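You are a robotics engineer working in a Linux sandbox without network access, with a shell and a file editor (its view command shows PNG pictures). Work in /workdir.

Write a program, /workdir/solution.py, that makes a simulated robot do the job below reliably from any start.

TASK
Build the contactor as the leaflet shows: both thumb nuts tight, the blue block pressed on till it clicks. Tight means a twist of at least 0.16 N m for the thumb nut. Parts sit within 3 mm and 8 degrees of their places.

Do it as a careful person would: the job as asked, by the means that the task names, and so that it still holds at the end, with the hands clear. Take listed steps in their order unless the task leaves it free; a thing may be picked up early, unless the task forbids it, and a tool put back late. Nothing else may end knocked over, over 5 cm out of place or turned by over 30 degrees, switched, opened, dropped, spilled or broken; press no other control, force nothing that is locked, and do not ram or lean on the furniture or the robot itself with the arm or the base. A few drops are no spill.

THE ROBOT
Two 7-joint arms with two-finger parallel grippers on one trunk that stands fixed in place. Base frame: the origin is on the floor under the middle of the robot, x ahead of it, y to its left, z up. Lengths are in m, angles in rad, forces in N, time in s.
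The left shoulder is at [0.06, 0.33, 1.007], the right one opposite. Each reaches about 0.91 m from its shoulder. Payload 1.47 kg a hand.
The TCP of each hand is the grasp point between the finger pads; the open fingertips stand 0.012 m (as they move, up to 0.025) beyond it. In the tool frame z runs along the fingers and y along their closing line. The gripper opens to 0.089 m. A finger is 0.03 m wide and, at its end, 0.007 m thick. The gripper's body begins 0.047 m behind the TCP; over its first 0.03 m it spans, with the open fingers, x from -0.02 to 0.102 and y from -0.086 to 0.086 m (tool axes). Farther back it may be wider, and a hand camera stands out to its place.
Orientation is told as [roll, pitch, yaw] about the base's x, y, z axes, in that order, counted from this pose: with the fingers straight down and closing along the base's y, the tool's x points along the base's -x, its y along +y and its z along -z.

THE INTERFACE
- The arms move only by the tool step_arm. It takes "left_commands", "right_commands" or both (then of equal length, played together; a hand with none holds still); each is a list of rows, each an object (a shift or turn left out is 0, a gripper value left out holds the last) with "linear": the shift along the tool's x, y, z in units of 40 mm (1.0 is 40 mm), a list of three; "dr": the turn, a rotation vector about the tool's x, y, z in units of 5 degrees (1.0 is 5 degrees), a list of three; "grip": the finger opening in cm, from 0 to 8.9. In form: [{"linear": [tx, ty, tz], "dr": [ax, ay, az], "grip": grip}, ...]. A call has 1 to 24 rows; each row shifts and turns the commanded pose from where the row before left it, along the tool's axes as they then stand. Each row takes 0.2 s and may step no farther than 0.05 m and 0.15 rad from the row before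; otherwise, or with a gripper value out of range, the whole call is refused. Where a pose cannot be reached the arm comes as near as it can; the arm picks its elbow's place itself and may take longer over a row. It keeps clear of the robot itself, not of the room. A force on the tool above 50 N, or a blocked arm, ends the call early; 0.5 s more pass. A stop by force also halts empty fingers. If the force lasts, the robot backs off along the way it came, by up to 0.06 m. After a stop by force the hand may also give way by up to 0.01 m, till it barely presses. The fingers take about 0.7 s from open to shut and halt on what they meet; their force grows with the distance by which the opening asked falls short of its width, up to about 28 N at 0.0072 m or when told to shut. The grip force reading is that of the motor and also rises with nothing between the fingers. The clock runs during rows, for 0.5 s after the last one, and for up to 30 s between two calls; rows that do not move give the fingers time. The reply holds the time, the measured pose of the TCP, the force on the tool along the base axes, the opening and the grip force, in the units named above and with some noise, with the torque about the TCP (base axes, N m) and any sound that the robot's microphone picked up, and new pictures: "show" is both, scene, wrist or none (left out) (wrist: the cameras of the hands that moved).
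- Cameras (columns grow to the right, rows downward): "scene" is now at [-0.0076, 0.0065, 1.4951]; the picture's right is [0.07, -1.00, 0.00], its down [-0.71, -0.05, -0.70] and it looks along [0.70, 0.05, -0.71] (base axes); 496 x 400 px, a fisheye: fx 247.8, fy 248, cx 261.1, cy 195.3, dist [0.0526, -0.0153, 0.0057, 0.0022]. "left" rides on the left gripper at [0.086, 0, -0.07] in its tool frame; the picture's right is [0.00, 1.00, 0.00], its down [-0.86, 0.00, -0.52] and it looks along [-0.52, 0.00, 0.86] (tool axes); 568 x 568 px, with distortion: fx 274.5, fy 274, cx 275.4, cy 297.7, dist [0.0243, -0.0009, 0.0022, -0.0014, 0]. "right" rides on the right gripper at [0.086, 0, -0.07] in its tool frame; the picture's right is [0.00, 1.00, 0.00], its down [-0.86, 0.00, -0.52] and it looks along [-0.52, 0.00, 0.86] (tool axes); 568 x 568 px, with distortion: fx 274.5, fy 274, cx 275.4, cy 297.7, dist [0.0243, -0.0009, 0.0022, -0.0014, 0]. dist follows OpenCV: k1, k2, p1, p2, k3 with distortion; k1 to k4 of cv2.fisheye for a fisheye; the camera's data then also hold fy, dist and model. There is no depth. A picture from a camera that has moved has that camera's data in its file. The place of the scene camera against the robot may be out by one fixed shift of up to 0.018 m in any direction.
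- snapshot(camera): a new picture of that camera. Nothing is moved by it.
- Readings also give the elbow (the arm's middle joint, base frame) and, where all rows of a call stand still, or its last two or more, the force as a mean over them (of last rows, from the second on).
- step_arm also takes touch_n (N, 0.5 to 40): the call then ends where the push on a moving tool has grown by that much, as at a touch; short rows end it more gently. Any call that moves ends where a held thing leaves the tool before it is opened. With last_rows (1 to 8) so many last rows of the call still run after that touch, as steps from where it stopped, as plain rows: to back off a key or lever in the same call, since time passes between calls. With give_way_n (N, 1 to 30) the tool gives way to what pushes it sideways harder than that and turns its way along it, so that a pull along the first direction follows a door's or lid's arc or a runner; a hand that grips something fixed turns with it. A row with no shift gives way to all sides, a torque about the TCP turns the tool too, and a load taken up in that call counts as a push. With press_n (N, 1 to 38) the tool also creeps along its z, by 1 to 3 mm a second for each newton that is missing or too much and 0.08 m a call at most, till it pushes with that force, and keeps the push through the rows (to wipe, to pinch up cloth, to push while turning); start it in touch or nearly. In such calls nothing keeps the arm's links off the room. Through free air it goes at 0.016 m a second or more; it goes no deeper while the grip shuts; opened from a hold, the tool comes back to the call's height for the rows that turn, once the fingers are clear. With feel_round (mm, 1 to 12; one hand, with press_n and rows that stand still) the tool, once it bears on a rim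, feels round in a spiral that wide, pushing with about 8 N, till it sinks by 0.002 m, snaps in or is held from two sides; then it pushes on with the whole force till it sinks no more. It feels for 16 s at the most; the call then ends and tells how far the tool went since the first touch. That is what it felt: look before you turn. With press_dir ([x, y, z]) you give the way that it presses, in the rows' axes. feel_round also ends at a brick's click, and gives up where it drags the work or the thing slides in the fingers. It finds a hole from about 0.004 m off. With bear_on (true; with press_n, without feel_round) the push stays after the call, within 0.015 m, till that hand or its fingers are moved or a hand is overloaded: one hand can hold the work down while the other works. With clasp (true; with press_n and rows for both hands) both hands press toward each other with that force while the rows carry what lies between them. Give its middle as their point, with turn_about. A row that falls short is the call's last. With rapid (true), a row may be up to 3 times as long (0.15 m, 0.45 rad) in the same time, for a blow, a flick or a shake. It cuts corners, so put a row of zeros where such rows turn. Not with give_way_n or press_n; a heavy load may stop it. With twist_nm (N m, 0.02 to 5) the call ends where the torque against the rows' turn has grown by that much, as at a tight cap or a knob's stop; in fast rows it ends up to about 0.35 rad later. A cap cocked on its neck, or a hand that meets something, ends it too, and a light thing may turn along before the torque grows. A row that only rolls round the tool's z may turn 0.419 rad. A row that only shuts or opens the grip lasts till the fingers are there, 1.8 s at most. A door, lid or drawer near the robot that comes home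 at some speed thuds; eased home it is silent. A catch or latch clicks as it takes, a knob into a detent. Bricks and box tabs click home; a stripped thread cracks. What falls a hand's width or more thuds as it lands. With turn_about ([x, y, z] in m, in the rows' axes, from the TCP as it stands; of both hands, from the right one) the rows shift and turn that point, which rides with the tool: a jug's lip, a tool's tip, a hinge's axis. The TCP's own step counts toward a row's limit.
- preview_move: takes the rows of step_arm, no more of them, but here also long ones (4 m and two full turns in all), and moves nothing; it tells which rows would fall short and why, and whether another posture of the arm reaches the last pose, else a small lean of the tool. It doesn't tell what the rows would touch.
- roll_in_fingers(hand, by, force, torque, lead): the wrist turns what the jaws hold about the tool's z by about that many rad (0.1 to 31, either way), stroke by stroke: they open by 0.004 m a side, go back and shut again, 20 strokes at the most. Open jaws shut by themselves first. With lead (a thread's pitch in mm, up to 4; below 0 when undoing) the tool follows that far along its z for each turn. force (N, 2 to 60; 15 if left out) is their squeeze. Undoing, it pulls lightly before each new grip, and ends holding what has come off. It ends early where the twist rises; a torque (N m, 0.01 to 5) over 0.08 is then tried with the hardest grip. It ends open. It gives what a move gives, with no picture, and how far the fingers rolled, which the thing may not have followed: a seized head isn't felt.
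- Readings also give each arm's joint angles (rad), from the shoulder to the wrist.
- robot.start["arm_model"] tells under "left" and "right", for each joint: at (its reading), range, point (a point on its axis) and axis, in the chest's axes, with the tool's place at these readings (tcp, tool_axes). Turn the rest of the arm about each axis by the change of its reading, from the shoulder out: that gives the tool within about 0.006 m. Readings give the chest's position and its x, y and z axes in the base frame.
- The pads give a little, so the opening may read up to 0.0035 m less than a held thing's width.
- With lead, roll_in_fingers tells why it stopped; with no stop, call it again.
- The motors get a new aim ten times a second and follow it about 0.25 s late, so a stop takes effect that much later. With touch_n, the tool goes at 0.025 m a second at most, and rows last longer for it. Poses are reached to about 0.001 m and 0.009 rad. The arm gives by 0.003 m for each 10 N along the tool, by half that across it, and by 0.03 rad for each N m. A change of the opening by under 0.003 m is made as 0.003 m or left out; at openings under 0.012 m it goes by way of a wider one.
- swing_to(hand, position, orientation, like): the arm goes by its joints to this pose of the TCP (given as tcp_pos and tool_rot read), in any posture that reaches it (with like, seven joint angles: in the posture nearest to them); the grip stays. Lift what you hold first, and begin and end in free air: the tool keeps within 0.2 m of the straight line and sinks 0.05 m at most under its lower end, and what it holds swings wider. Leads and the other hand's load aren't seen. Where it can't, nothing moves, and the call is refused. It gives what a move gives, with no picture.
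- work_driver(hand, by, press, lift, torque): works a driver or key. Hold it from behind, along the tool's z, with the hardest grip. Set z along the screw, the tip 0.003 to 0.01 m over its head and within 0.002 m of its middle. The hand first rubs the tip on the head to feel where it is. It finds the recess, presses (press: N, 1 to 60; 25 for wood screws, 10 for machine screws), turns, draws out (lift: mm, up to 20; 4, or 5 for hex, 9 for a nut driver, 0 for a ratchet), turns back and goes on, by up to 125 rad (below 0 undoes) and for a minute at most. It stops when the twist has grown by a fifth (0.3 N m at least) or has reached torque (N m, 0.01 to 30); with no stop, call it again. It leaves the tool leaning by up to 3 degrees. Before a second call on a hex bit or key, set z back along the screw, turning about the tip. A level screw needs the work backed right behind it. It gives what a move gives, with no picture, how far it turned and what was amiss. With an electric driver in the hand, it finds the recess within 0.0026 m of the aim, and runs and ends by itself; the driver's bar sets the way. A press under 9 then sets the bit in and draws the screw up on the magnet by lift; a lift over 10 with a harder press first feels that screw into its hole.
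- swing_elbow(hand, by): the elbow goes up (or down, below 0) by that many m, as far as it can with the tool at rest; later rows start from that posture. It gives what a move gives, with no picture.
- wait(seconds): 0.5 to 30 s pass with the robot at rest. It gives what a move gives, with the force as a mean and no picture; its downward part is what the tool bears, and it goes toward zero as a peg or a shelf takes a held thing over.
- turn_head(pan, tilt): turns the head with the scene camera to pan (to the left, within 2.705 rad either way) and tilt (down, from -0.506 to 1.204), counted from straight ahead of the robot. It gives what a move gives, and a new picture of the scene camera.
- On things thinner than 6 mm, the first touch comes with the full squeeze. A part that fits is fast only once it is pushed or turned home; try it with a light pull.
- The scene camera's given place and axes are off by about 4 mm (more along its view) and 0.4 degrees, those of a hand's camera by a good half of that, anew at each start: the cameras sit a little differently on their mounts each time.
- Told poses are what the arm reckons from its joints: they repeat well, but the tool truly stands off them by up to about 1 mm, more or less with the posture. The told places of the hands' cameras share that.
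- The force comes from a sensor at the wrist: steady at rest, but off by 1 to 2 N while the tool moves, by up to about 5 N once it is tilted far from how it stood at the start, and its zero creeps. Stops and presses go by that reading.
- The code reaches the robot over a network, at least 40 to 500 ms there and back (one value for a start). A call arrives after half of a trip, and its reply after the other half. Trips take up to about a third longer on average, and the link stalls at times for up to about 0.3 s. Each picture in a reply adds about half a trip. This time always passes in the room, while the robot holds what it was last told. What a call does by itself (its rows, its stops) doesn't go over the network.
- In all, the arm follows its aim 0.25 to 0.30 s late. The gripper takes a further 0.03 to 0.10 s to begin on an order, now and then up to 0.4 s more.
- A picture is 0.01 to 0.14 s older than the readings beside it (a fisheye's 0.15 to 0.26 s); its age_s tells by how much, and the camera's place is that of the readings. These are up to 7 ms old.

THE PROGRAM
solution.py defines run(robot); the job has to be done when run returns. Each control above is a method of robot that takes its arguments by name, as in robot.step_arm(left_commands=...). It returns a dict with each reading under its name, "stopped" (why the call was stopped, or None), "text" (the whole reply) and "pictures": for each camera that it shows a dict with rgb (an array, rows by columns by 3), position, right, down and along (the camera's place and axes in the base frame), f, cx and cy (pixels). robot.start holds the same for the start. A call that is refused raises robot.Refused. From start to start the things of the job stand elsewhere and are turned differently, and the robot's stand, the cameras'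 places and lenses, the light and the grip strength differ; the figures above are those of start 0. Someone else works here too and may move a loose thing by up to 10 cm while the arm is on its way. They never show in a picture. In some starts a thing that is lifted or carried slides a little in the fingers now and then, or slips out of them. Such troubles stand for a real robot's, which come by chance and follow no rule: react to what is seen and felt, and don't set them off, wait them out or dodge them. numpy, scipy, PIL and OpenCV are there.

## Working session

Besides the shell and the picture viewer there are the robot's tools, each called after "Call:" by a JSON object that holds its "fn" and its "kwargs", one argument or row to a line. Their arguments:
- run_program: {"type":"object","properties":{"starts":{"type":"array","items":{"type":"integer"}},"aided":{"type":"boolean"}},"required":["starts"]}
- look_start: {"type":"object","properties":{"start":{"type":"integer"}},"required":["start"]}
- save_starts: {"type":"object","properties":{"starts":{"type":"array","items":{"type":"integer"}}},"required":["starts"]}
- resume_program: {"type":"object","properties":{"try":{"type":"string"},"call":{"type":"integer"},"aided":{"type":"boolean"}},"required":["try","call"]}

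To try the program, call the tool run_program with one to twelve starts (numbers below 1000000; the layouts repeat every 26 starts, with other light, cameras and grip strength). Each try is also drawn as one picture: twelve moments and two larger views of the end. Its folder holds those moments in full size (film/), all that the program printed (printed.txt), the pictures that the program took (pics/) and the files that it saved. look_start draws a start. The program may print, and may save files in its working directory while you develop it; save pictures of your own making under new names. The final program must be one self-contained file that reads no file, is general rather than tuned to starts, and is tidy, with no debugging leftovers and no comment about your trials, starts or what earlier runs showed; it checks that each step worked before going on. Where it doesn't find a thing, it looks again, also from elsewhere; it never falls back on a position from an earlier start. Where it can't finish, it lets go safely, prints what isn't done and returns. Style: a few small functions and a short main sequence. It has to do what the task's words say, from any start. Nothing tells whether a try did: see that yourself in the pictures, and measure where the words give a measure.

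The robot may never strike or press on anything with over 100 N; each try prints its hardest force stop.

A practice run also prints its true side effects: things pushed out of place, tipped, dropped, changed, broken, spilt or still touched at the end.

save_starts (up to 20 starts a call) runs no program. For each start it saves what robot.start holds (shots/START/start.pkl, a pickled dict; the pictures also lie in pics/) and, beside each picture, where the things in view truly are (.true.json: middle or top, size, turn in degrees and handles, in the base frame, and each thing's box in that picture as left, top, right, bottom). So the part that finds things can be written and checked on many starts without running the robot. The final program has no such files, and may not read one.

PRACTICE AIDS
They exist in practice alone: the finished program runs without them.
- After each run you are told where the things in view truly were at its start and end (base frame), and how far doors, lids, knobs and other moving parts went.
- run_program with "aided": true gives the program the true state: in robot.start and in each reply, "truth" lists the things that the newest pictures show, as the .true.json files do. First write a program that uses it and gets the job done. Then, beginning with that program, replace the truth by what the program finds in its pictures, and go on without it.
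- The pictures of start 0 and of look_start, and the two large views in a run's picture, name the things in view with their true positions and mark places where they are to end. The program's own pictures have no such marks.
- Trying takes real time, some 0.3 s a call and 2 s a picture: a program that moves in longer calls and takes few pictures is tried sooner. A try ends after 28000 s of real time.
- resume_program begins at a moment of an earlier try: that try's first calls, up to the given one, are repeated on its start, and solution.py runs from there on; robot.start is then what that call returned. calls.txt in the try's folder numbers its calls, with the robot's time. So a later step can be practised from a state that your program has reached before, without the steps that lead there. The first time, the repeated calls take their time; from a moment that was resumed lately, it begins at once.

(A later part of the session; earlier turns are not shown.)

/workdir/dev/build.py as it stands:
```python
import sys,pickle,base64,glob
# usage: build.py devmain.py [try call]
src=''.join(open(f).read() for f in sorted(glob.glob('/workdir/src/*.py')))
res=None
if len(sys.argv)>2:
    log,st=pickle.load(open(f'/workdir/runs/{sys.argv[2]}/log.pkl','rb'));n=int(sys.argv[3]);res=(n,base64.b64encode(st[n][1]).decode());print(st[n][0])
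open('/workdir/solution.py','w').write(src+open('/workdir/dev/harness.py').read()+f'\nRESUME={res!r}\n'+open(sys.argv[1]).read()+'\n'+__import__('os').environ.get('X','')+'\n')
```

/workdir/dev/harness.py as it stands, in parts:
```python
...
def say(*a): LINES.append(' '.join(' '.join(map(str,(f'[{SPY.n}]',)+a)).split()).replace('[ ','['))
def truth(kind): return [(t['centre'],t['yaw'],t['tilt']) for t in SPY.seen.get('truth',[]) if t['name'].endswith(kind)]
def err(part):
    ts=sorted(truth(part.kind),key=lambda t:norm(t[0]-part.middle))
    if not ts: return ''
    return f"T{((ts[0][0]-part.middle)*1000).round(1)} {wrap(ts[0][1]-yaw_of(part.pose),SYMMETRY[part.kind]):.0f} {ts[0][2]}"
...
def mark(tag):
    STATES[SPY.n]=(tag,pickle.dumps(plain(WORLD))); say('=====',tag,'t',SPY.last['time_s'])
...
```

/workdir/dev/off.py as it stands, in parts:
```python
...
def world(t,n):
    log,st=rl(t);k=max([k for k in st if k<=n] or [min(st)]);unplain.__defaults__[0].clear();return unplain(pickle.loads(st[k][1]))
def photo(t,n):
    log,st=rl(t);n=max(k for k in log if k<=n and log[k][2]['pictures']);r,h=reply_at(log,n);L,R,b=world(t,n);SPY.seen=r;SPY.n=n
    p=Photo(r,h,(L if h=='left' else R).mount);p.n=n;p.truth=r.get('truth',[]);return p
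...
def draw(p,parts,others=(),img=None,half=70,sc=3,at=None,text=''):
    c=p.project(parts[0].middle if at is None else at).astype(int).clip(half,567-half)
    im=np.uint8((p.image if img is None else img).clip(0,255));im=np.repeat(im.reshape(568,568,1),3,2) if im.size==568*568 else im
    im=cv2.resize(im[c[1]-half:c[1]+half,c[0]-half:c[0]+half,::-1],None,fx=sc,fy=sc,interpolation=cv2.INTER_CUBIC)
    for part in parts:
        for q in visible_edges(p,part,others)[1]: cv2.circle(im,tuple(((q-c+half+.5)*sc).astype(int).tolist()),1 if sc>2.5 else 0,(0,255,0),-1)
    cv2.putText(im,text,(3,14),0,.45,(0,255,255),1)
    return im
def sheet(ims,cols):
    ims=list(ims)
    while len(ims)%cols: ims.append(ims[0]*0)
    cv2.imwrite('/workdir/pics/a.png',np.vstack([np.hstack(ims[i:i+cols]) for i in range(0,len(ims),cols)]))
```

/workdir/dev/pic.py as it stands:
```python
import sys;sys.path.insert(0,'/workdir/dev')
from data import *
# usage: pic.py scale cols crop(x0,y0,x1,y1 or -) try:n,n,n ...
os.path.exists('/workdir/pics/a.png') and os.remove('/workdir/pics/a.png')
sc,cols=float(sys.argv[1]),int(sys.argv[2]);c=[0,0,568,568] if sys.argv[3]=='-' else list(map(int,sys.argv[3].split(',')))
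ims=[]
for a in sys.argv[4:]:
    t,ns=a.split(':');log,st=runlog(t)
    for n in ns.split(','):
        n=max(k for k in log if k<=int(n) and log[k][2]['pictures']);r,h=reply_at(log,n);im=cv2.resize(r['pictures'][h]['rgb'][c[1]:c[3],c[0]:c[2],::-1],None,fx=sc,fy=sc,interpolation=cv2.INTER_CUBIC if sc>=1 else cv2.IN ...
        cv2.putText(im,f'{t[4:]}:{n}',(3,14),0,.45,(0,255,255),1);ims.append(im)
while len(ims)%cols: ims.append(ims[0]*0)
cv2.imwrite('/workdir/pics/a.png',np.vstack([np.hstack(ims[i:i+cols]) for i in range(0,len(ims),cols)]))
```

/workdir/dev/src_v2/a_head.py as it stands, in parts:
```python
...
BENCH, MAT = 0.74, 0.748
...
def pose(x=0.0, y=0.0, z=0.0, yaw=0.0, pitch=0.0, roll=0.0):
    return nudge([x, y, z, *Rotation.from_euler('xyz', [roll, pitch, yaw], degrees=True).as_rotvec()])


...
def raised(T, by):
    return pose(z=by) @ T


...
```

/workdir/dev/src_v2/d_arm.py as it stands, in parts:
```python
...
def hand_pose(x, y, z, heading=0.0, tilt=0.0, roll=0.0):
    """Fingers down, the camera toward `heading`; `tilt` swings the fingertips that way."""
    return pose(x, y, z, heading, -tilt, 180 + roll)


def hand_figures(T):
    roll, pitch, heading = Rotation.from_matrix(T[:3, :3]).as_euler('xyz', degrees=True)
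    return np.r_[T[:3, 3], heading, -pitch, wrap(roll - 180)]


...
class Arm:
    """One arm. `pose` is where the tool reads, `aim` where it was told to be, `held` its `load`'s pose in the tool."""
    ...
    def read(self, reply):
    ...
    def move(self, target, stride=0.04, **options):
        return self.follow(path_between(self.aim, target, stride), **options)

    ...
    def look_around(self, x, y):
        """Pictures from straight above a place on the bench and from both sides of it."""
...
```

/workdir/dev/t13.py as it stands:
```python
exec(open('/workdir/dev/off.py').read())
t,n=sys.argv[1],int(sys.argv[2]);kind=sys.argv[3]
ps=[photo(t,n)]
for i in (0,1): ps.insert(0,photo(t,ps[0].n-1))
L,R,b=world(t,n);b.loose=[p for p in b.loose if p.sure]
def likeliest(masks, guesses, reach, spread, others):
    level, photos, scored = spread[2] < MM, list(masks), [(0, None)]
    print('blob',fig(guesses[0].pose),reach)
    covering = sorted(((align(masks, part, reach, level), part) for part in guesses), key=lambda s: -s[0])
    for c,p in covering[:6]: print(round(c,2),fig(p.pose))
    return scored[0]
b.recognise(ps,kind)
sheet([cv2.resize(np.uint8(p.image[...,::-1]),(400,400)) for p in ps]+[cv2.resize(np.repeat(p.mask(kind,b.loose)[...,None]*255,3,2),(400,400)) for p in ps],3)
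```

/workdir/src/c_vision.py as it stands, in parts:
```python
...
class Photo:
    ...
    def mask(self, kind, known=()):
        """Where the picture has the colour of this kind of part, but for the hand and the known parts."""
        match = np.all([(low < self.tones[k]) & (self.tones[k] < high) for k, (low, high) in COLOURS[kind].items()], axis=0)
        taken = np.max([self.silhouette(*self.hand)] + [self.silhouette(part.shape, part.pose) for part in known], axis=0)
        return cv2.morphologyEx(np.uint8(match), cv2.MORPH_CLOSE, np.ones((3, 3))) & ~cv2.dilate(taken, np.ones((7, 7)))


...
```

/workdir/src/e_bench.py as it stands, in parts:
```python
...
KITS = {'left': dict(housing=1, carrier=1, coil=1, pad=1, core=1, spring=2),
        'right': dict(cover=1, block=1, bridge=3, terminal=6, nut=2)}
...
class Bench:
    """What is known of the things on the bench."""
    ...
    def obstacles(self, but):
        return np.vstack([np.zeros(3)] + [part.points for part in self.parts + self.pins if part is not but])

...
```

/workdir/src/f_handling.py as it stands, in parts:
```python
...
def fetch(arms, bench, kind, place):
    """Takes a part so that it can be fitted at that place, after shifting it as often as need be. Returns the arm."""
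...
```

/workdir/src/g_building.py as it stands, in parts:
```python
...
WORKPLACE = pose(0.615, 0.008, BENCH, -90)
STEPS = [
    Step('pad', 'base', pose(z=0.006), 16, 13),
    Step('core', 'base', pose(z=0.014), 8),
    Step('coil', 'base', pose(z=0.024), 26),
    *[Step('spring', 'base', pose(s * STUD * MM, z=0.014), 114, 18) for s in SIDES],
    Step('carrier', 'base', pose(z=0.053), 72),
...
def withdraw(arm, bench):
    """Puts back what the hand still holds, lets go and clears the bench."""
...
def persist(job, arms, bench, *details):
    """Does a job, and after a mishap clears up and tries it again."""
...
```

```bash
cd /workdir && cat > dev/s.sh <<'E'
#!/bin/bash
# s.sh try from to [grep -v pattern]
awk -F'[][]' -v a=$2 -v b=$3 '$2+0>=a && $2+0<=b' runs/$1/say.txt | grep -Ev "${4:-zzzz}" | sed 's/array(//g; s/\. / /g; s/\.\]/]/g' | cut -c1-${W:-150}
E
chmod +x dev/s.sh
for s in 3 27 31 44 101 104 107 111; do echo "== $s: $(grep TROUBLE runs/021_start$s/say.txt | sed 's/TROUBLE //' | cut -c1-42 | head -7 | tr '\n' ';')"; done; grep "=====" runs/021_start111/say.txt | awk '{printf "%s%s:%d ",$1,$3,$5}' | cut -c1-600
```

```text
== 3: [269] housing it slipped out of the finger;[411] housing it was not found;[583] housing it was not found;[719] housing the fingers did not get roun;[746] housing the fingers did not get roun;[794] housing the fingers did not get roun;
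== 27: [162] coil it slipped out of the fingers;[280] carrier it has turned in the fingers;[369] housing it has turned in the fingers;[479] housing it was not found;[605] housing it was not found;[731] housing it was not found;[857] housing it was not found;
== 31: [91] slide;[610] nut it does not sit in its place;[856] nut it does not go down onto its sea;[964] nut it was not found;[1128] nut it does not go down onto its se;[1236] nut it was not found;[1354] nut it was not found;
== 44: [318] terminal it is no longer where it wa;[655] nut it does not sit in its place;[901] nut it does not go down onto its sea;[1065] nut it does not go down onto its se;[1235] nut it does not go down onto its se;[1405] nut it does not go down onto its se;[1513] nut it was not found;
== 101: [88] pad it slipped out of the fingers;[117] pad the fingers did not close on it;[174] core it slipped out of the fingers;[204] core the fingers cannot get at it;[240] core the fingers cannot get at it;[276] core the fingers cannot get at it;[294] core the fingers cannot get at it;
== 104: [611] nut it does not sit in its place;[857] nut it does not go down onto its sea;[1021] nut it does not go down onto its se;[1185] nut it does not go down onto its se;[1349] nut it does not go down onto its se;[1513] nut it does not go down onto its se;
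== 107: [208] spring it does not sit in its place;[224] spring it does not sit in its place;[608] cover it has turned in the fingers;[663] cover the fingers did not get round ;[690] cover the fingers did not get round ;[738] cover the fingers did not get round ;[765] cover the fingers did not get round ;
== 111: [403] terminal it is no longer where it wa;[698] nut it does not sit in its place;[944] nut it does not go down onto its sea;[1108] nut it does not go down onto its se;[1272] nut it does not go down onto its se;[1436] nut it does not go down onto its se;[1600] nut it does not go down onto its se;
[48]base:113 [75]pad:177 [102]core:230 [133]coil:292 [163]spring:357 [192]spring:427 [221]carrier:499 [262]housing:587 [316]terminal:699 [342]terminal:754 [367]terminal:807 [396]terminal:865 [403]trouble:879 [465]terminal:999 [510]terminal:1077 [536]bridge:1129 [563]bridge:1184 [590]bridge:1241 [617]cover:1293 [672]nut:1402 [698]trouble:1608 [944]trouble:2009 [1108]trouble:2262 [1272]trouble:2513 [1436]trouble:2770 [1600]trouble:3022 
```

```bash
cd /workdir && dev/s.sh 021_start111 672 700; echo; grep -h -B0 "seated" runs/021_*/say.txt >/dev/null; python - <<'E'
import glob,re,collections
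d=collections.defaultdict(list)
for f in sorted(glob.glob('/workdir/runs/021_*/say.txt')):
    L=open(f).read().splitlines()
    for i,l in enumerate(L):
        if ' seated ' in l:
            k=L[i-1].split()[2]; sup=re.findall(r'\[([^\]]*)\]',L[i-1])[3].split()[-1]
            d[k].append(l.split()[2][0]+l.split()[3][1:]+'/'+sup[1:])
for k,v in d.items(): print(k,' '.join(v[:22]))
E
```

```text
[672] ===== nut t 1402.5
[675] locate nut [655.8 -348.7 747.8 0 0 -91.5] by [-0.4 -0.3 0 0 ] [1] [1.03] T[2.2 0.7 0.2] 0 0
[678] locate nut [655.8 -348.9 748.3 0 0 -91 ] by [0.1 0 0.4 0.5] [1 0.65] [0.8 0.78 0.77 0.68 0.76] T[2.2 0.8 -0.3] -0 0
[681] gripped 0.024 0.024 [-0.78 0.23 0 ]
[683] carry 33 39 0.0
[686] slid [0.3 0.2 0 0 0 0 ] [1 0.42 0.16 0.17 0.18 0.19 0.4 ] 0.024 T[2 0.4 -0.3] 0 0
[686] locate cover [614.4 8 818.8 0 0 -89.5] by [0.3 0.2 0 0.5] [0.81] [0.84 0.48 0.51 0.52 0.32] T[1.6 1 -3 ] -0 0
[688] slid [0.2 0 0 0 0 0 ] [1 0.48 0.22 0.23 0.24 0.26 0.37] 0.024 T[2 0.8 -0.6] 0 0
[688] locate cover [614.3 8 818.8 0 0 -89.5] by [0 -0.1 0 0 ] [0.81 0.86] [0.86 0.55 0.55 0.36 0.35] T[1.7 1 -2.9] -0 0
[690] peck 0 [-0.6 -0.2 -0.3 -0.2 -0.1 0.2]
[691] roll [615.2 70.7 886.5 -179.8 -0.1 -130.1] 17.977 None None
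[692] roll [614.6 71.2 885 -178.9 -0.1 -130.6] 15.708 None None
[693] STOPPED the twist at the wrist rose to the torque asked for
[693] roll [614.7 71.2 884.6 179.3 -0.4 30.6] 4.049 the twist at the wrist rose to the torque asked for None
[698] locate cover [614.6 7.8 818.8 0 0 -89.4] by [0.2 0.3 0 0.1] [0.83 0.79] [0.84 0.53 0.57 0.81 0.33] T[1.4 1.2 -3 ] 0 0
[698] locate nut [614.2 70.4 854.9 0 0 -89.4] by [-0.7 0.3 0.1 0 ] [0.85 0.98] [0.94] T[0.8 1.5 -0.9] 0 0
[698] seated True 0.04 [-0.7 0.3 0.1 0 0 0 ]
[698] TROUBLE nut it does not sit in its place
[698] ===== trouble t 1608.0

pad T.0/.75 F.0/.42 T.9/.98 T.91/.98 T.88/.94 T.88/. T.91/.86 T.88/.98 T.91/.98 T.91/.
core T.11/.49 F.0/.29 F.0/.43 T.14/.51 T.12/.51 T.72/.77 T.59/.8 T.77/.75 T.8/.71 T.75/.73 T.73/.71 T.69/.75
coil T.64/. T.61/. T.67/. F.0/.27 T.67/. T.64/. T.66/. T.66/.
spring T.8/.65 T.77/.62 T.79/.5 F.62/.44 T.66/.51 F.61/.43 T.7/.55 T.77/.62 T.79/.61 T.77/.58 T.78/.59 T.72/.52 T.87/.59 T.76/.58 T.83/.54 T.76/.52 T.77/.55 T.77/.62
carrier T.92/.65 T.93/.78 T.92/.81 F.05/.29 T.92/.79 T.93/.77 T.93/.76 T.92/.9
housing T.82/.82 T.83/.88 T.83/.82 F.1/.21 F.11/.2 F.1/.2 F.11/.18 F.09/.2 F.09/.28 F.09/.27 F.09/.27 F.11/.25 F.1/.24 T.83/.8 T.82/.88
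terminal T.73/.98 T.75/.97 T.72/.98 T.74/.97 T.7/.99 T.75/.98 T.73/.98 T.75/.98 T.74/. T.78/.99 T.79/. T.79/.99 T.74/.99 T.73/.92 T.73/.96 F.15/.35 T.78/.97 T.77/.97 T.76/.98 T.74/. T.76/.99 T.74/.99
bridge T.85/. T.85/. T.83/. T.81/.96 T.84/. T.81/.98 T.82/. T.84/. T.83/. T.85/. T.81/. T.84/. T.82/.97 T.83/.97 T.84/.
cover T.89/.73 T.0/.5 T.0/.46 T.0/.46 T.0/.46 T.0/.5 T.87/.69 T.9/.84 T.89/.67
nut T.08/.97 T.09/.9 T.05/.86 T.02/.9 T.05/.89 T.06/.91 T.04/.98 T.04/.95 T.06/.93 T.05/.98 T.06/.93 T.07/.93 T.09/. T.09/. T.08/. T.09/. T.08/. T.08/. T.09/.94 T.09/.88 T.09/.76 T.08/.9
```

```bash
cd /workdir && dev/s.sh 021_start3 225 310 "locate base" | cut -c1-135; echo ...;  dev/s.sh 021_start3 690 746 "locate base|seated"| cut -c1-135
```

```text
[225] carry 24 29 0.0
[227] slid [0.6 0.3 0.6 -0.1 0 0.1] [1.02 0.53 0.39 0.32 0.31 0.28 0.27] 0.01 T[1.1 -0 0.5] 0 0
[229] slid [0.1 0.2 0.5 -0.1 0 0.1] [1.02 0.53 0.42 0.32 0.31 0.27 0.31] 0.01 T[1.2 -0.4 0.5] 0 0
[234] peck 0 [0.4 -0.1 0.2 -0.3 0.1 -0.1]
[240] locate carrier [615.1 7.1 794.5 0 0 -90.1] by [0.5 0.1 0.3 -0.2] [0.89 0.77] [0.86 0.43 0.84 0.42 0.52] T[0.9 -0.1 -0 ] 0 0
[240] seated True 0.93 [0.5 0.1 0.3 0 0 -0.2]
[242] ===== housing t 519.4
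[242] via [770 280 748 0 0 -119.9] [0.1 20 0 ] [-29.9 20 0 ]
[245] locate housing [828.8 291.4 748.3 0 0 -89.9] by [0.1 0.1 0 0 ] [0.9] [0.93] T[0.2 0.6 0.2] -0 0
[248] locate housing [828.6 291.1 749 0 0 -89.9] by [0.3 -0.2 0.8 0 ] [0.9 0.82] [0.89 0.51 0.74 0.48 0.68] T[0.4 0.9 -0.5] -0 0
[251] gripped 0.0048 0.005 [0.09 20.23 -0.11]
[253] carry 6 17 0.0
[260] locate housing [770 279.9 748 0 0 -119.9] by [0 0.1 0 0 ] [0.91] [0.94] T[1 0.1 0.5] -0 0
[263] locate housing [770 280 748.8 0 0 -119.9] by [0 0 0.8 0 ] [0.91 0.94] [0.95] T[1 0 -0.3] -0 0
[266] gripped 0.058 0.058 [60.08 8.02 0 ]
[268] carry 27 32 0.0
[269] STOPPED stopped in row 14 (left hand): the held thing left the tool; the commanded pose is now the measured one
[269] TROUBLE housing it slipped out of the fingers
[269] ===== trouble t 569.6
[281] locate housing [615.7 7.6 747.2 0 0 -90 ] by [0.1 0.4 0 -0.1] [0.18 0.28] [0.26 0.17 0.2 0.19 0.13] T[79.3 151.4 1.3] -13 0
[281] seated False 0.09 [0 0 0 0 0 0]
[287] search housing [0.69 0.14] 0.12 [652.7 172 834.8 87.2 1.9 76.6] T[3.9 -3.9 -48.7] 0 0 [([0.695, 0.159, 0.788], -103.0, 0)]
[293] search housing [0.78 0.22] 0.27 [694 130.6 853.7 -177 33.5 83.8] T[5.5 49.8 -32.8] -7 0 [([0.695, 0.159, 0.788], -103.0, 0)]
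[299] search housing [0.69 0.11] 0.97 [694.2 159.2 820.8 -180 0 -103.1] T[0.8 -0.2 6.7] 0 0
[305] search housing [0.6 0.22] 0.51 [664 166 793.2 92.6 1.5 76.3] T[-7.3 2.4 -3.4] 1 0
...
[692] locate housing [694.2 158.7 820.8 179.9 -0.1 -103.2] by [0.3 -0.2 0 0.1] [1] [1.03] T[0.8 0.3 6.7] 0 0
[695] locate housing [694.2 158.8 820.8 179.9 -0.1 -103.2] by [-0.1 0 0 0 ] [1 0.99] [1.03] T[0.8 0.2 6.7] 0 0
[698] gripped 0.058 0.0583 [-103.51 -0 0 ]
[700] carry 12 25 -0.024
[710] search housing [0.64 0.24] 0.94 [635.2 240.9 820.9 -180 0 -28.1] T[0.8 0.1 6.6] 0 0
[710] via [668.6 274.9 777.2 90 0 -28 ] [61.93 55 0 ] [61.93 -35 0 ]
[713] locate housing [635.1 240.5 820.9 -180 0 -28 ] by [0.1 0.4 0 0 ] [1] [1.03] T[0.8 0.5 6.6] 0 0
[716] locate housing [635.1 240.5 821 -180 0 -28.1] by [0 0 0 0] [1 1] [1.03] T[0.8 0.5 6.5] 0 0
[719] TROUBLE housing the fingers did not get round it
[719] ===== trouble t 1972.9
[731] locate housing [615.9 7.9 747.7 0 0 -90.4] by [-0.1 0.7 0.8 -0.5] [0.16 0.25] [0.23 0.19 0.18 0.18 0.14] T[20.1 233.1 0.8] 62 0
[737] search housing [0.64 0.24] 0.93 [635 240.7 820.9 -180 -0.1 -28.1] T[0.9 0.3 6.6] 0 0
[737] via [648.6 279.5 777.2 90 0 2 ] [-118.06 -35 0 ] [-88.06 55 0 ]
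[740] locate housing [635 240.5 820.9 -180 -0.1 -28 ] by [0 0.1 0 -0.1] [1] [1.03] T[0.9 0.5 6.6] -0 0
[743] locate housing [635 240.6 821 -180 -0.1 -28 ] by [-0.1 -0.1 -0.1 0 ] [1 0.92] [0.98] T[1 0.4 6.5] 0 0
[746] TROUBLE housing the fingers did not get round it
[746] ===== trouble t 2043.1
```

```bash
cd /workdir && dev/s.sh 021_start27 355 410 "locate base" | cut -c1-145; echo;  dev/s.sh 021_start107 598 665 "locate base|seated|locate hous"| cut -c1-145
```

```text
[358] locate housing [754.8 300.6 748 0 0 -101.5] by [-0.6 -0.3 0 -0.3] [0.86] [0.89 0.85 0.42 0.31 0.76] T[0.2 -0.6 0.5] -1 0
[361] locate housing [754.8 300.6 748.1 0 0 -101.5] by [0 0 0.1 0 ] [0.86 0.88] [0.9] T[0.2 -0.6 0.4] -1 0
[364] gripped 0.058 0.058 [78.3 -0.29 0.11]
[366] carry 28 32 0.0
[369] slid [-0.3 -0.1 -0.1 0.2 0.4 -0.1] [0.3 0.12 0.14 0.17 0.16 0.17 0.19] 0.0585 T[-0.4 7.7 -12.3] -1 8
[369] TROUBLE housing it has turned in the fingers
[369] ===== trouble t 736.4
[370] carry 16 32 0.0
[387] locate housing [614.9 9.4 747 0 0 -89.3] by [-0.5 0.6 0.4 0 ] [0.11 0.21] [0.19 0.14 0.12 0.14 0.14]
[387] seated False 0.1 [0 0 0 0 0 0]
[393] search housing [0.68 0.3 ] 0.06 [680.1 338 840.1 0 46.2 -89.5] T[-0.3 1.5 -79.5] 1 0 [([0.68, 0.311, 0.788], -89.0, 0)]
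[399] search housing [0.6 0.22] 0.53 [650.4 311.5 790.7 90.2 0.5 90.9] T[-9.9 -1.1 -2.6] 0 0
[405] search housing [0.69 0.31] 0.08 [679.9 340.4 829.8 -1.8 46.9 -91.1] T[-0.7 -0.6 -68.7] 2 0 [([0.68, 0.311, 0.788], -89.0, 0)]

[600] locate cover [771.8 -240.7 748.8 0 0 -15.2] by [2.6 -0.1 5.3 0.2] [0.81 0.88] [0.87 0.59 0.57 0.86 0.4 ] T[-1.8 -0.3 -3 ] 0 0
[603] gripped 0.058 0.058 [-15.39 3.78 0 ]
[605] carry 26 33 0.0
[608] slid [0.5 0.3 0.3 -0.1 -0.1 0.1] [0.51 0.24 0.24 0.22 0.14 0.1 0.19] 0.058 T[-0.8 1.4 -2.2] 1 0
[608] TROUBLE cover it has turned in the fingers
[608] ===== trouble t 1198.8
[609] carry 14 31 0.0
[627] locate cover [614.5 7.7 817.9 0 0 -89.9] by [0.7 -0.7 -0.6 0.1] [0.32 0.5 ] [0.42 0.3 0.38 0.37 0.31] T[94.5 -228.7 -72.1] 1 0
[633] search cover [0.71 -0.22] 0.41 [726.7 -220.3 780 133.8 -0.6 -89.4] T[-1 -0.3 5 ] 0 0
[633] via [684 -223.8 794.6 133.8 -0.6 -14.4] [-89.4 -0 0 ] [-14.4 -0 0 ]
[636] locate cover [726.3 -220.3 783.6 133.8 -0.6 -89.4] by [0 2.9 -2.2 0 ] [0.49] [0.52 0.42 0.5 0.17 0.44] T[-0.6 -0.4 1.4] 0 0
[639] locate cover [726.2 -220.4 783.1 133.8 -0.6 -89.2] by [0.1 -0.3 0.4 -0.1] [0.49 0.32] [0.42 0.31 0.39 0.23 0.16] T[-0.5 -0.2 2 ] 0 0
[642] gripped 0.058 0.0628 [-89.13 -0 0 ]
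[644] carry 12 26 -0.036
[654] search cover [0.68 -0.24] 0.91 [681.6 -238.8 789.4 179.9 0 -14.1] T[-1.6 -0.2 2.7] 0 0
[654] via [670.6 -217.5 776.9 89.9 0 -14.1] [75.89 55 0 ] [75.89 -35 -0 ]
[657] locate cover [681.4 -238.6 789.4 179.9 0 -14.1] by [-0.2 -0.1 0 0 ] [1] [1.03] T[-1.4 -0.3 2.7] 0 0
[660] locate cover [681.4 -238.8 789.7 179.9 0 -14.2] by [0 0.2 -0.3 0.1] [1 1] [1.03] T[-1.4 -0.2 2.5] 0 0
[663] TROUBLE cover the fingers did not get round it
[663] ===== trouble t 1336.4
```

```bash
cd /workdir && cat > dev/st1.py <<'E'
import glob,re,collections,sys
d=collections.defaultdict(list)
for f in sorted(glob.glob(f'/workdir/runs/{sys.argv[1]}_*/say.txt')):
    for l in open(f):
        if '=====' in l and 'trouble' not in l: k=l.split()[2]
        if ' slid ' in l:
            v=[float(x) for x in re.findall(r'\[([^\]]*)\]',l)[2].split()]
            if v: d[k].append((v[0],max(v[1:]),f.split('/')[3][9:]+':'+l.split()[0][1:-1]))
for k,v in d.items(): v.sort(); print(k,len(v),' '.join('%.2f/%.2f@%s'%x for x in v[:4]),'med',v[len(v)//2][0])
E
python dev/st1.py 021; dev/s.sh 021_start27 274 281; python dev/pic.py 0.55 4 - 021_start107:604,608,633,657 021_start27:369,280,389 021_start101:200
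```

```text
pad 16 0.89/0.94@31:91 0.94/0.75@107:89 0.95/0.48@104:89 0.95/0.78@111:90 med 1.02
core 16 0.72/0.68@27:120 0.78/0.50@3:116 0.78/0.52@44:126 0.78/0.69@27:118 med 0.81
coil 14 1.07/0.37@104:153 1.07/0.40@104:155 1.08/0.47@107:142 1.11/0.43@107:140 med 1.14
carrier 16 0.25/0.30@27:280 0.96/0.55@27:320 0.97/0.51@104:240 0.97/0.55@107:257 med 1.02
housing 12 0.30/0.19@27:369 1.03/0.47@104:288 1.03/0.48@104:286 1.05/0.49@107:301 med 1.06
terminal 62 0.99/0.51@111:357 1.01/0.45@111:332 1.02/0.35@107:409 1.03/0.41@111:330 med 1.08
bridge 30 0.97/0.38@111:551 1.00/0.41@111:553 1.01/0.49@111:605 1.03/0.45@104:470 med 1.12
cover 10 0.51/0.24@107:608 0.73/0.58@111:659 0.78/0.65@111:649 0.80/0.63@104:568 med 0.82
nut 104 0.84/0.53@111:1087 0.84/0.56@111:1579 0.87/0.58@44:1353 0.90/0.40@104:836 med 1.0
[275] gripped 0.0101 0.01 [-11.49 0.11 0.11]
[277] carry 27 31 0.012
[280] slid [-0.2 0.2 -12 -1.1 0.6 0 ] [0.25 0.18 0.18 0.19 0.26 0.3 0.28] 0.0101 T[5.7 -1.4 -12.6] -0 0
[280] TROUBLE carrier it has turned in the fingers
[280] ===== trouble t 546.1
[281] carry 16 32 0.0
```

View /workdir/pics/a.png

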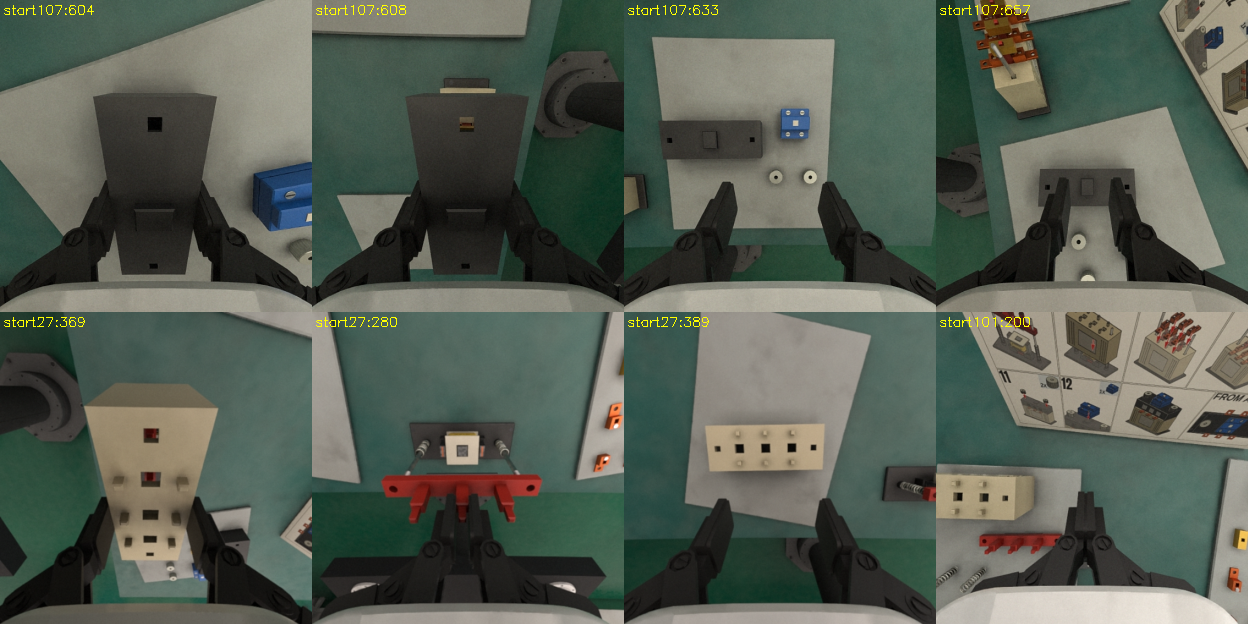

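```bash
cd /workdir && sed -i 's/(400,400)/(260,260)/g; s/covering\[:6\]/covering[:3]/' dev/t13.py && python dev/t13.py 021_start27 393 housing; dev/s.sh 021_start101 172 206 "locate base"; dev/s.sh 021_start101 86 140 "locate base|slid|peck" | cut -c1-125
```

```text
blob [680.3 308.  841.5   0.    0.    0. ] 40
0.45 [680.  311.9 826.1   0.    0.  104. ]
0.45 [680.2 336.6 840.1   0.   45.  -90. ]
0.45 [651.1 317.9 837.4  35.3 -30.  110.3]
[173] carry 20 19 0.096
[174] STOPPED stopped in row 10 (left hand): the held thing left the tool; the commanded pose is now the measured one
[174] TROUBLE core it slipped out of the fingers
[174] ===== trouble t 402.9
[186] locate core [618.9 8.5 748.8 0 0 -90.3] by [0.3 2.9 -5.3 0.1] [0.23 0.49] [0.28 0.29 0.25 0.35 0.23] T[96.1 114.5 -9.7] 0 90
[186] seated True 0.11 [0.3 2.9 -5.3 0 0 0.1]
[192] search core [0.7 0.06] 0 None None [([0.715, 0.123, 0.757], -90.0, 90)]
[198] search core [0.78 0.03] 0.51 [936.2 108.2 779.4 146.4 28.5 66.9] T[-227.5 25.2 -9.3] 23 90
[204] search core [0.94 0.1 ] 0.4 [938.5 88.9 778 152.2 -31.3 88.5] T[-232.1 26.1 -7.5] 2 90
[204] TROUBLE core the fingers cannot get at it
[204] ===== trouble t 507.1
[87] carry 20 22 0.084
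[88] STOPPED stopped in row 15 (left hand): the held thing left the tool; the commanded pose is now the measured one
[88] TROUBLE pad it slipped out of the fingers
[88] ===== trouble t 209.6
[100] locate pad [617.1 8.7 760.3 0 0 -89.9] by [0.1 1.1 13.9 0.5] [0.69 0.75] [0.72 0.4 0.37 0.52 0.72] T[81.9 67.3 -19.8] -
[100] seated True 0.0 [0.1 1.1 13.9 0 0 0.5]
[106] search pad [0.7 0.05] 0.82 [699.8 75.9 743 -0.3 10.9 -90.6] T[-0.8 0.8 -2.5] 1 0
[106] via [590 200.7 754.4 -0.3 10.9 -90.6] [-0.56 -0 0 ] [-0.56 -0 0 ]
[109] locate pad [700 76.1 743.4 -0.3 10.9 -92.3] by [-0.3 0.2 0.3 -1.6] [0.99] [1.02] T[-1 0.6 -2.8] 2 0
[113] locate pad [700.2 76.1 740.5 -0.3 10.9 -93.5] by [0.5 0.2 -2.8 -1.2] [0.9 0.45] [0.62 0.46 0.59 0.63 0.54] T[-1.2 0.6 0
[117] gripped 0.0 0.0671 [-3.19 0.34 -0.23]
[117] TROUBLE pad the fingers did not close on it
[117] ===== trouble t 276.2
[118] STOPPED stopped in row 3 (left hand): the held thing left the tool; the commanded pose is now the measured one
[129] locate pad [617.1 9 758.9 0 0 -90.4] by [-0.2 1.1 12.9 -0.1] [0.68 0.42] [0.59 0.22 0.39 0.33 0.55] T[81.9 57 -18.4] 0 
[129] seated False 0.0 [0 0 0 0 0 0]
[135] search pad [0.7 0.08] 0.86 [699.1 66.1 739.9 2.6 -2.1 89.3] T[-0.3 0.1 0.6] 1 0
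[138] locate pad [699.3 65.7 739.9 0 0 -90.4] by [0.2 0 0 0.3] [1] [1.03] T[-0.3 0.3 0.6] 0 0
```

View /workdir/pics/a.png

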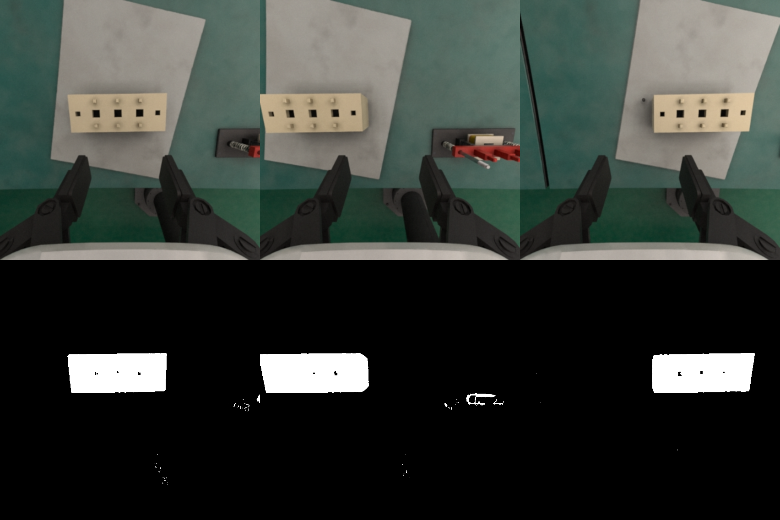

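```bash
cd /workdir && cat > dev/t14.py <<'E'
exec(open('/workdir/dev/off.py').read())
ims=[]
def pair(t,n,kinds,at,known=False,half=50):
    p=photo(t,n);L,R,b=world(t,n)
    ims.append(draw(p,[],at=np.array(at),half=half,sc=100/half))
    for k in kinds: ims.append(draw(p,[],img=p.mask(k,[q for q in b.loose if q.sure] if known else [])*255.,at=np.array(at),half=half,sc=100/half))
pair('021_start101',188,['core','flank'],[.715,.123,.757],1)
pair('021_start101',190,['core','flank'],[.715,.123,.757],1)
L,R,b=world('021_start107',208);s=(b.built[0].pose@STEPS[len(b.built)-1].seat)[:3,3]+[0,0,.02]
pair('021_start107',206,['spring'],s);pair('021_start107',208,['spring'],s);pair('021_start111',696,['nut'],[.614,.07,.86])
sheet(ims,6)
E
python dev/t14.py; dev/s.sh 021_start107 200 225 "locate base"
```

```text
[202] peck 0 [0.5 -0.2 -1.7 -0.1 -0.2 0.2]
[208] locate spring [613.9 -55 754.8 0 0 -89.9] by [0.9 -1.2 0 0 ] [0.49 0.44] [0.5 0.47 0.48 0.47 0.47] T[0.1 0 -0.8] -0 0
[208] seated False 0.62 [0 0 0 0 0 0]
[208] TROUBLE spring it does not sit in its place
[208] ===== trouble t 452.9
[220] locate spring [614.1 -55.1 754.8 0 0 -89.9] by [1.2 -1.1 0 0 ] [0.47 0.51] [0.52 0.5 0.49 0.49 0.49] T[-0.1 0.1 -0.8] -0 0
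[220] seated True 0.66 [1.2 -1.1 0 0 0 0 ]
[224] locate spring [613.9 -54.9 754.8 0 0 -89.9] by [1 -1.2 0 0 ] [0.45 0.43] [0.47 0.44 0.44 0.44 0.45] T[0.1 -0.1 -0.8] -0 0
[224] seated False 0.61 [0 0 0 0 0 0]
[224] TROUBLE spring it does not sit in its place
[224] ===== trouble t 478.3
```

View /workdir/pics/a.png

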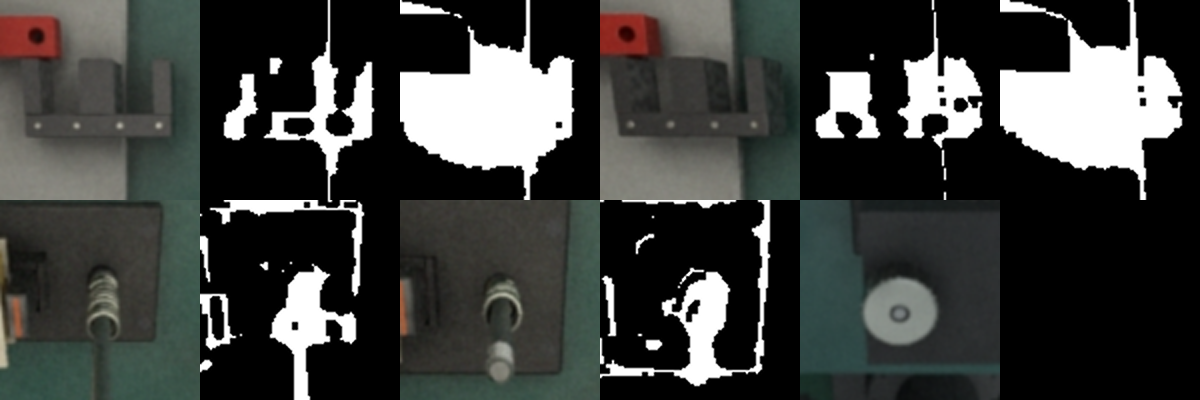

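```bash
cd /workdir && cat > dev/m7.py <<'E'
def devmain(robot):
    WORLD[:]=L,R,bench=Arm(robot,'left'),Arm(robot,'right'),Bench();arms=[L,R]
    for side in KITS: persist(survey,arms,bench,side)
    persist(place_base,arms,bench)
    rng=np.random.default_rng(int(abs(robot.start['left_tcp_pos'][1])*1e4));dropped=[np.zeros(2)]
    for kind in 'block nut nut terminal terminal terminal bridge bridge bridge carrier spring spring core coil pad'.split():
        step=next(s for s in STEPS if s.kind==kind)
        try:
            arm=fetch(arms,bench,kind,raised(WORKPLACE,.05*(step.mate!='base'))@step.seat);part=arm.load
            tree=cKDTree(bench.obstacles(part)[:,:2])
            for i in range(3000):
                site=np.array([rng.uniform(.58,.8),arm.sign*rng.uniform(0,.33)])
                if tree.query(site)[0]>.035 and min(norm(site-d) for d in dropped)>.08-i*2e-5: break
            natural=rng.random()<.4
            arm.move(raised(arm.aim,.15));f=hand_figures(arm.aim)
            if not natural: f[3:5]=rng.uniform(-50,50),rng.uniform(15,42)
            f[:2]=site;arm.move(hand_pose(*f));h=rng.uniform(.05,.13)
            arm.move(raised(arm.aim,BENCH+h-part.bottom),.005,touch_n=4)
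            arm.load=None;bench.loose.remove(part)
            arm.step([{'linear':[.1,0,0],'grip':arm.gap*100+1},{'linear':[.2,0,0]},{},{},{}],arm.aim);arm.aim=arm.pose
            arm.look_around(*site)
            new=[t for t in truth(kind) if all(norm(t[0]-p.middle)>.008 for p in bench.loose) and min(norm(t[0][:2]-d) for d in dropped)>.004]
            t=min(new,key=lambda t:norm(t[0][:2]-site),default=None)
            if t and norm(t[0][:2]-site)>.045: arm.look_around(*np.clip(t[0][:2],[.52,-.5],[.85,.5]))
            dropped.append(np.array(t[0][:2]) if t else site)
            mark('data');say('DATA',kind,int(natural),round(h,2),site,'|',t)
        except Trouble as e:
            say('TROUBLE',kind,e)
            for arm in arms: withdraw(arm,bench)
            bench.loose=[p for p in bench.loose if p.sure]
    say('DONE')
E
python dev/build.py dev/m7.py
```

```text
(no output)
```

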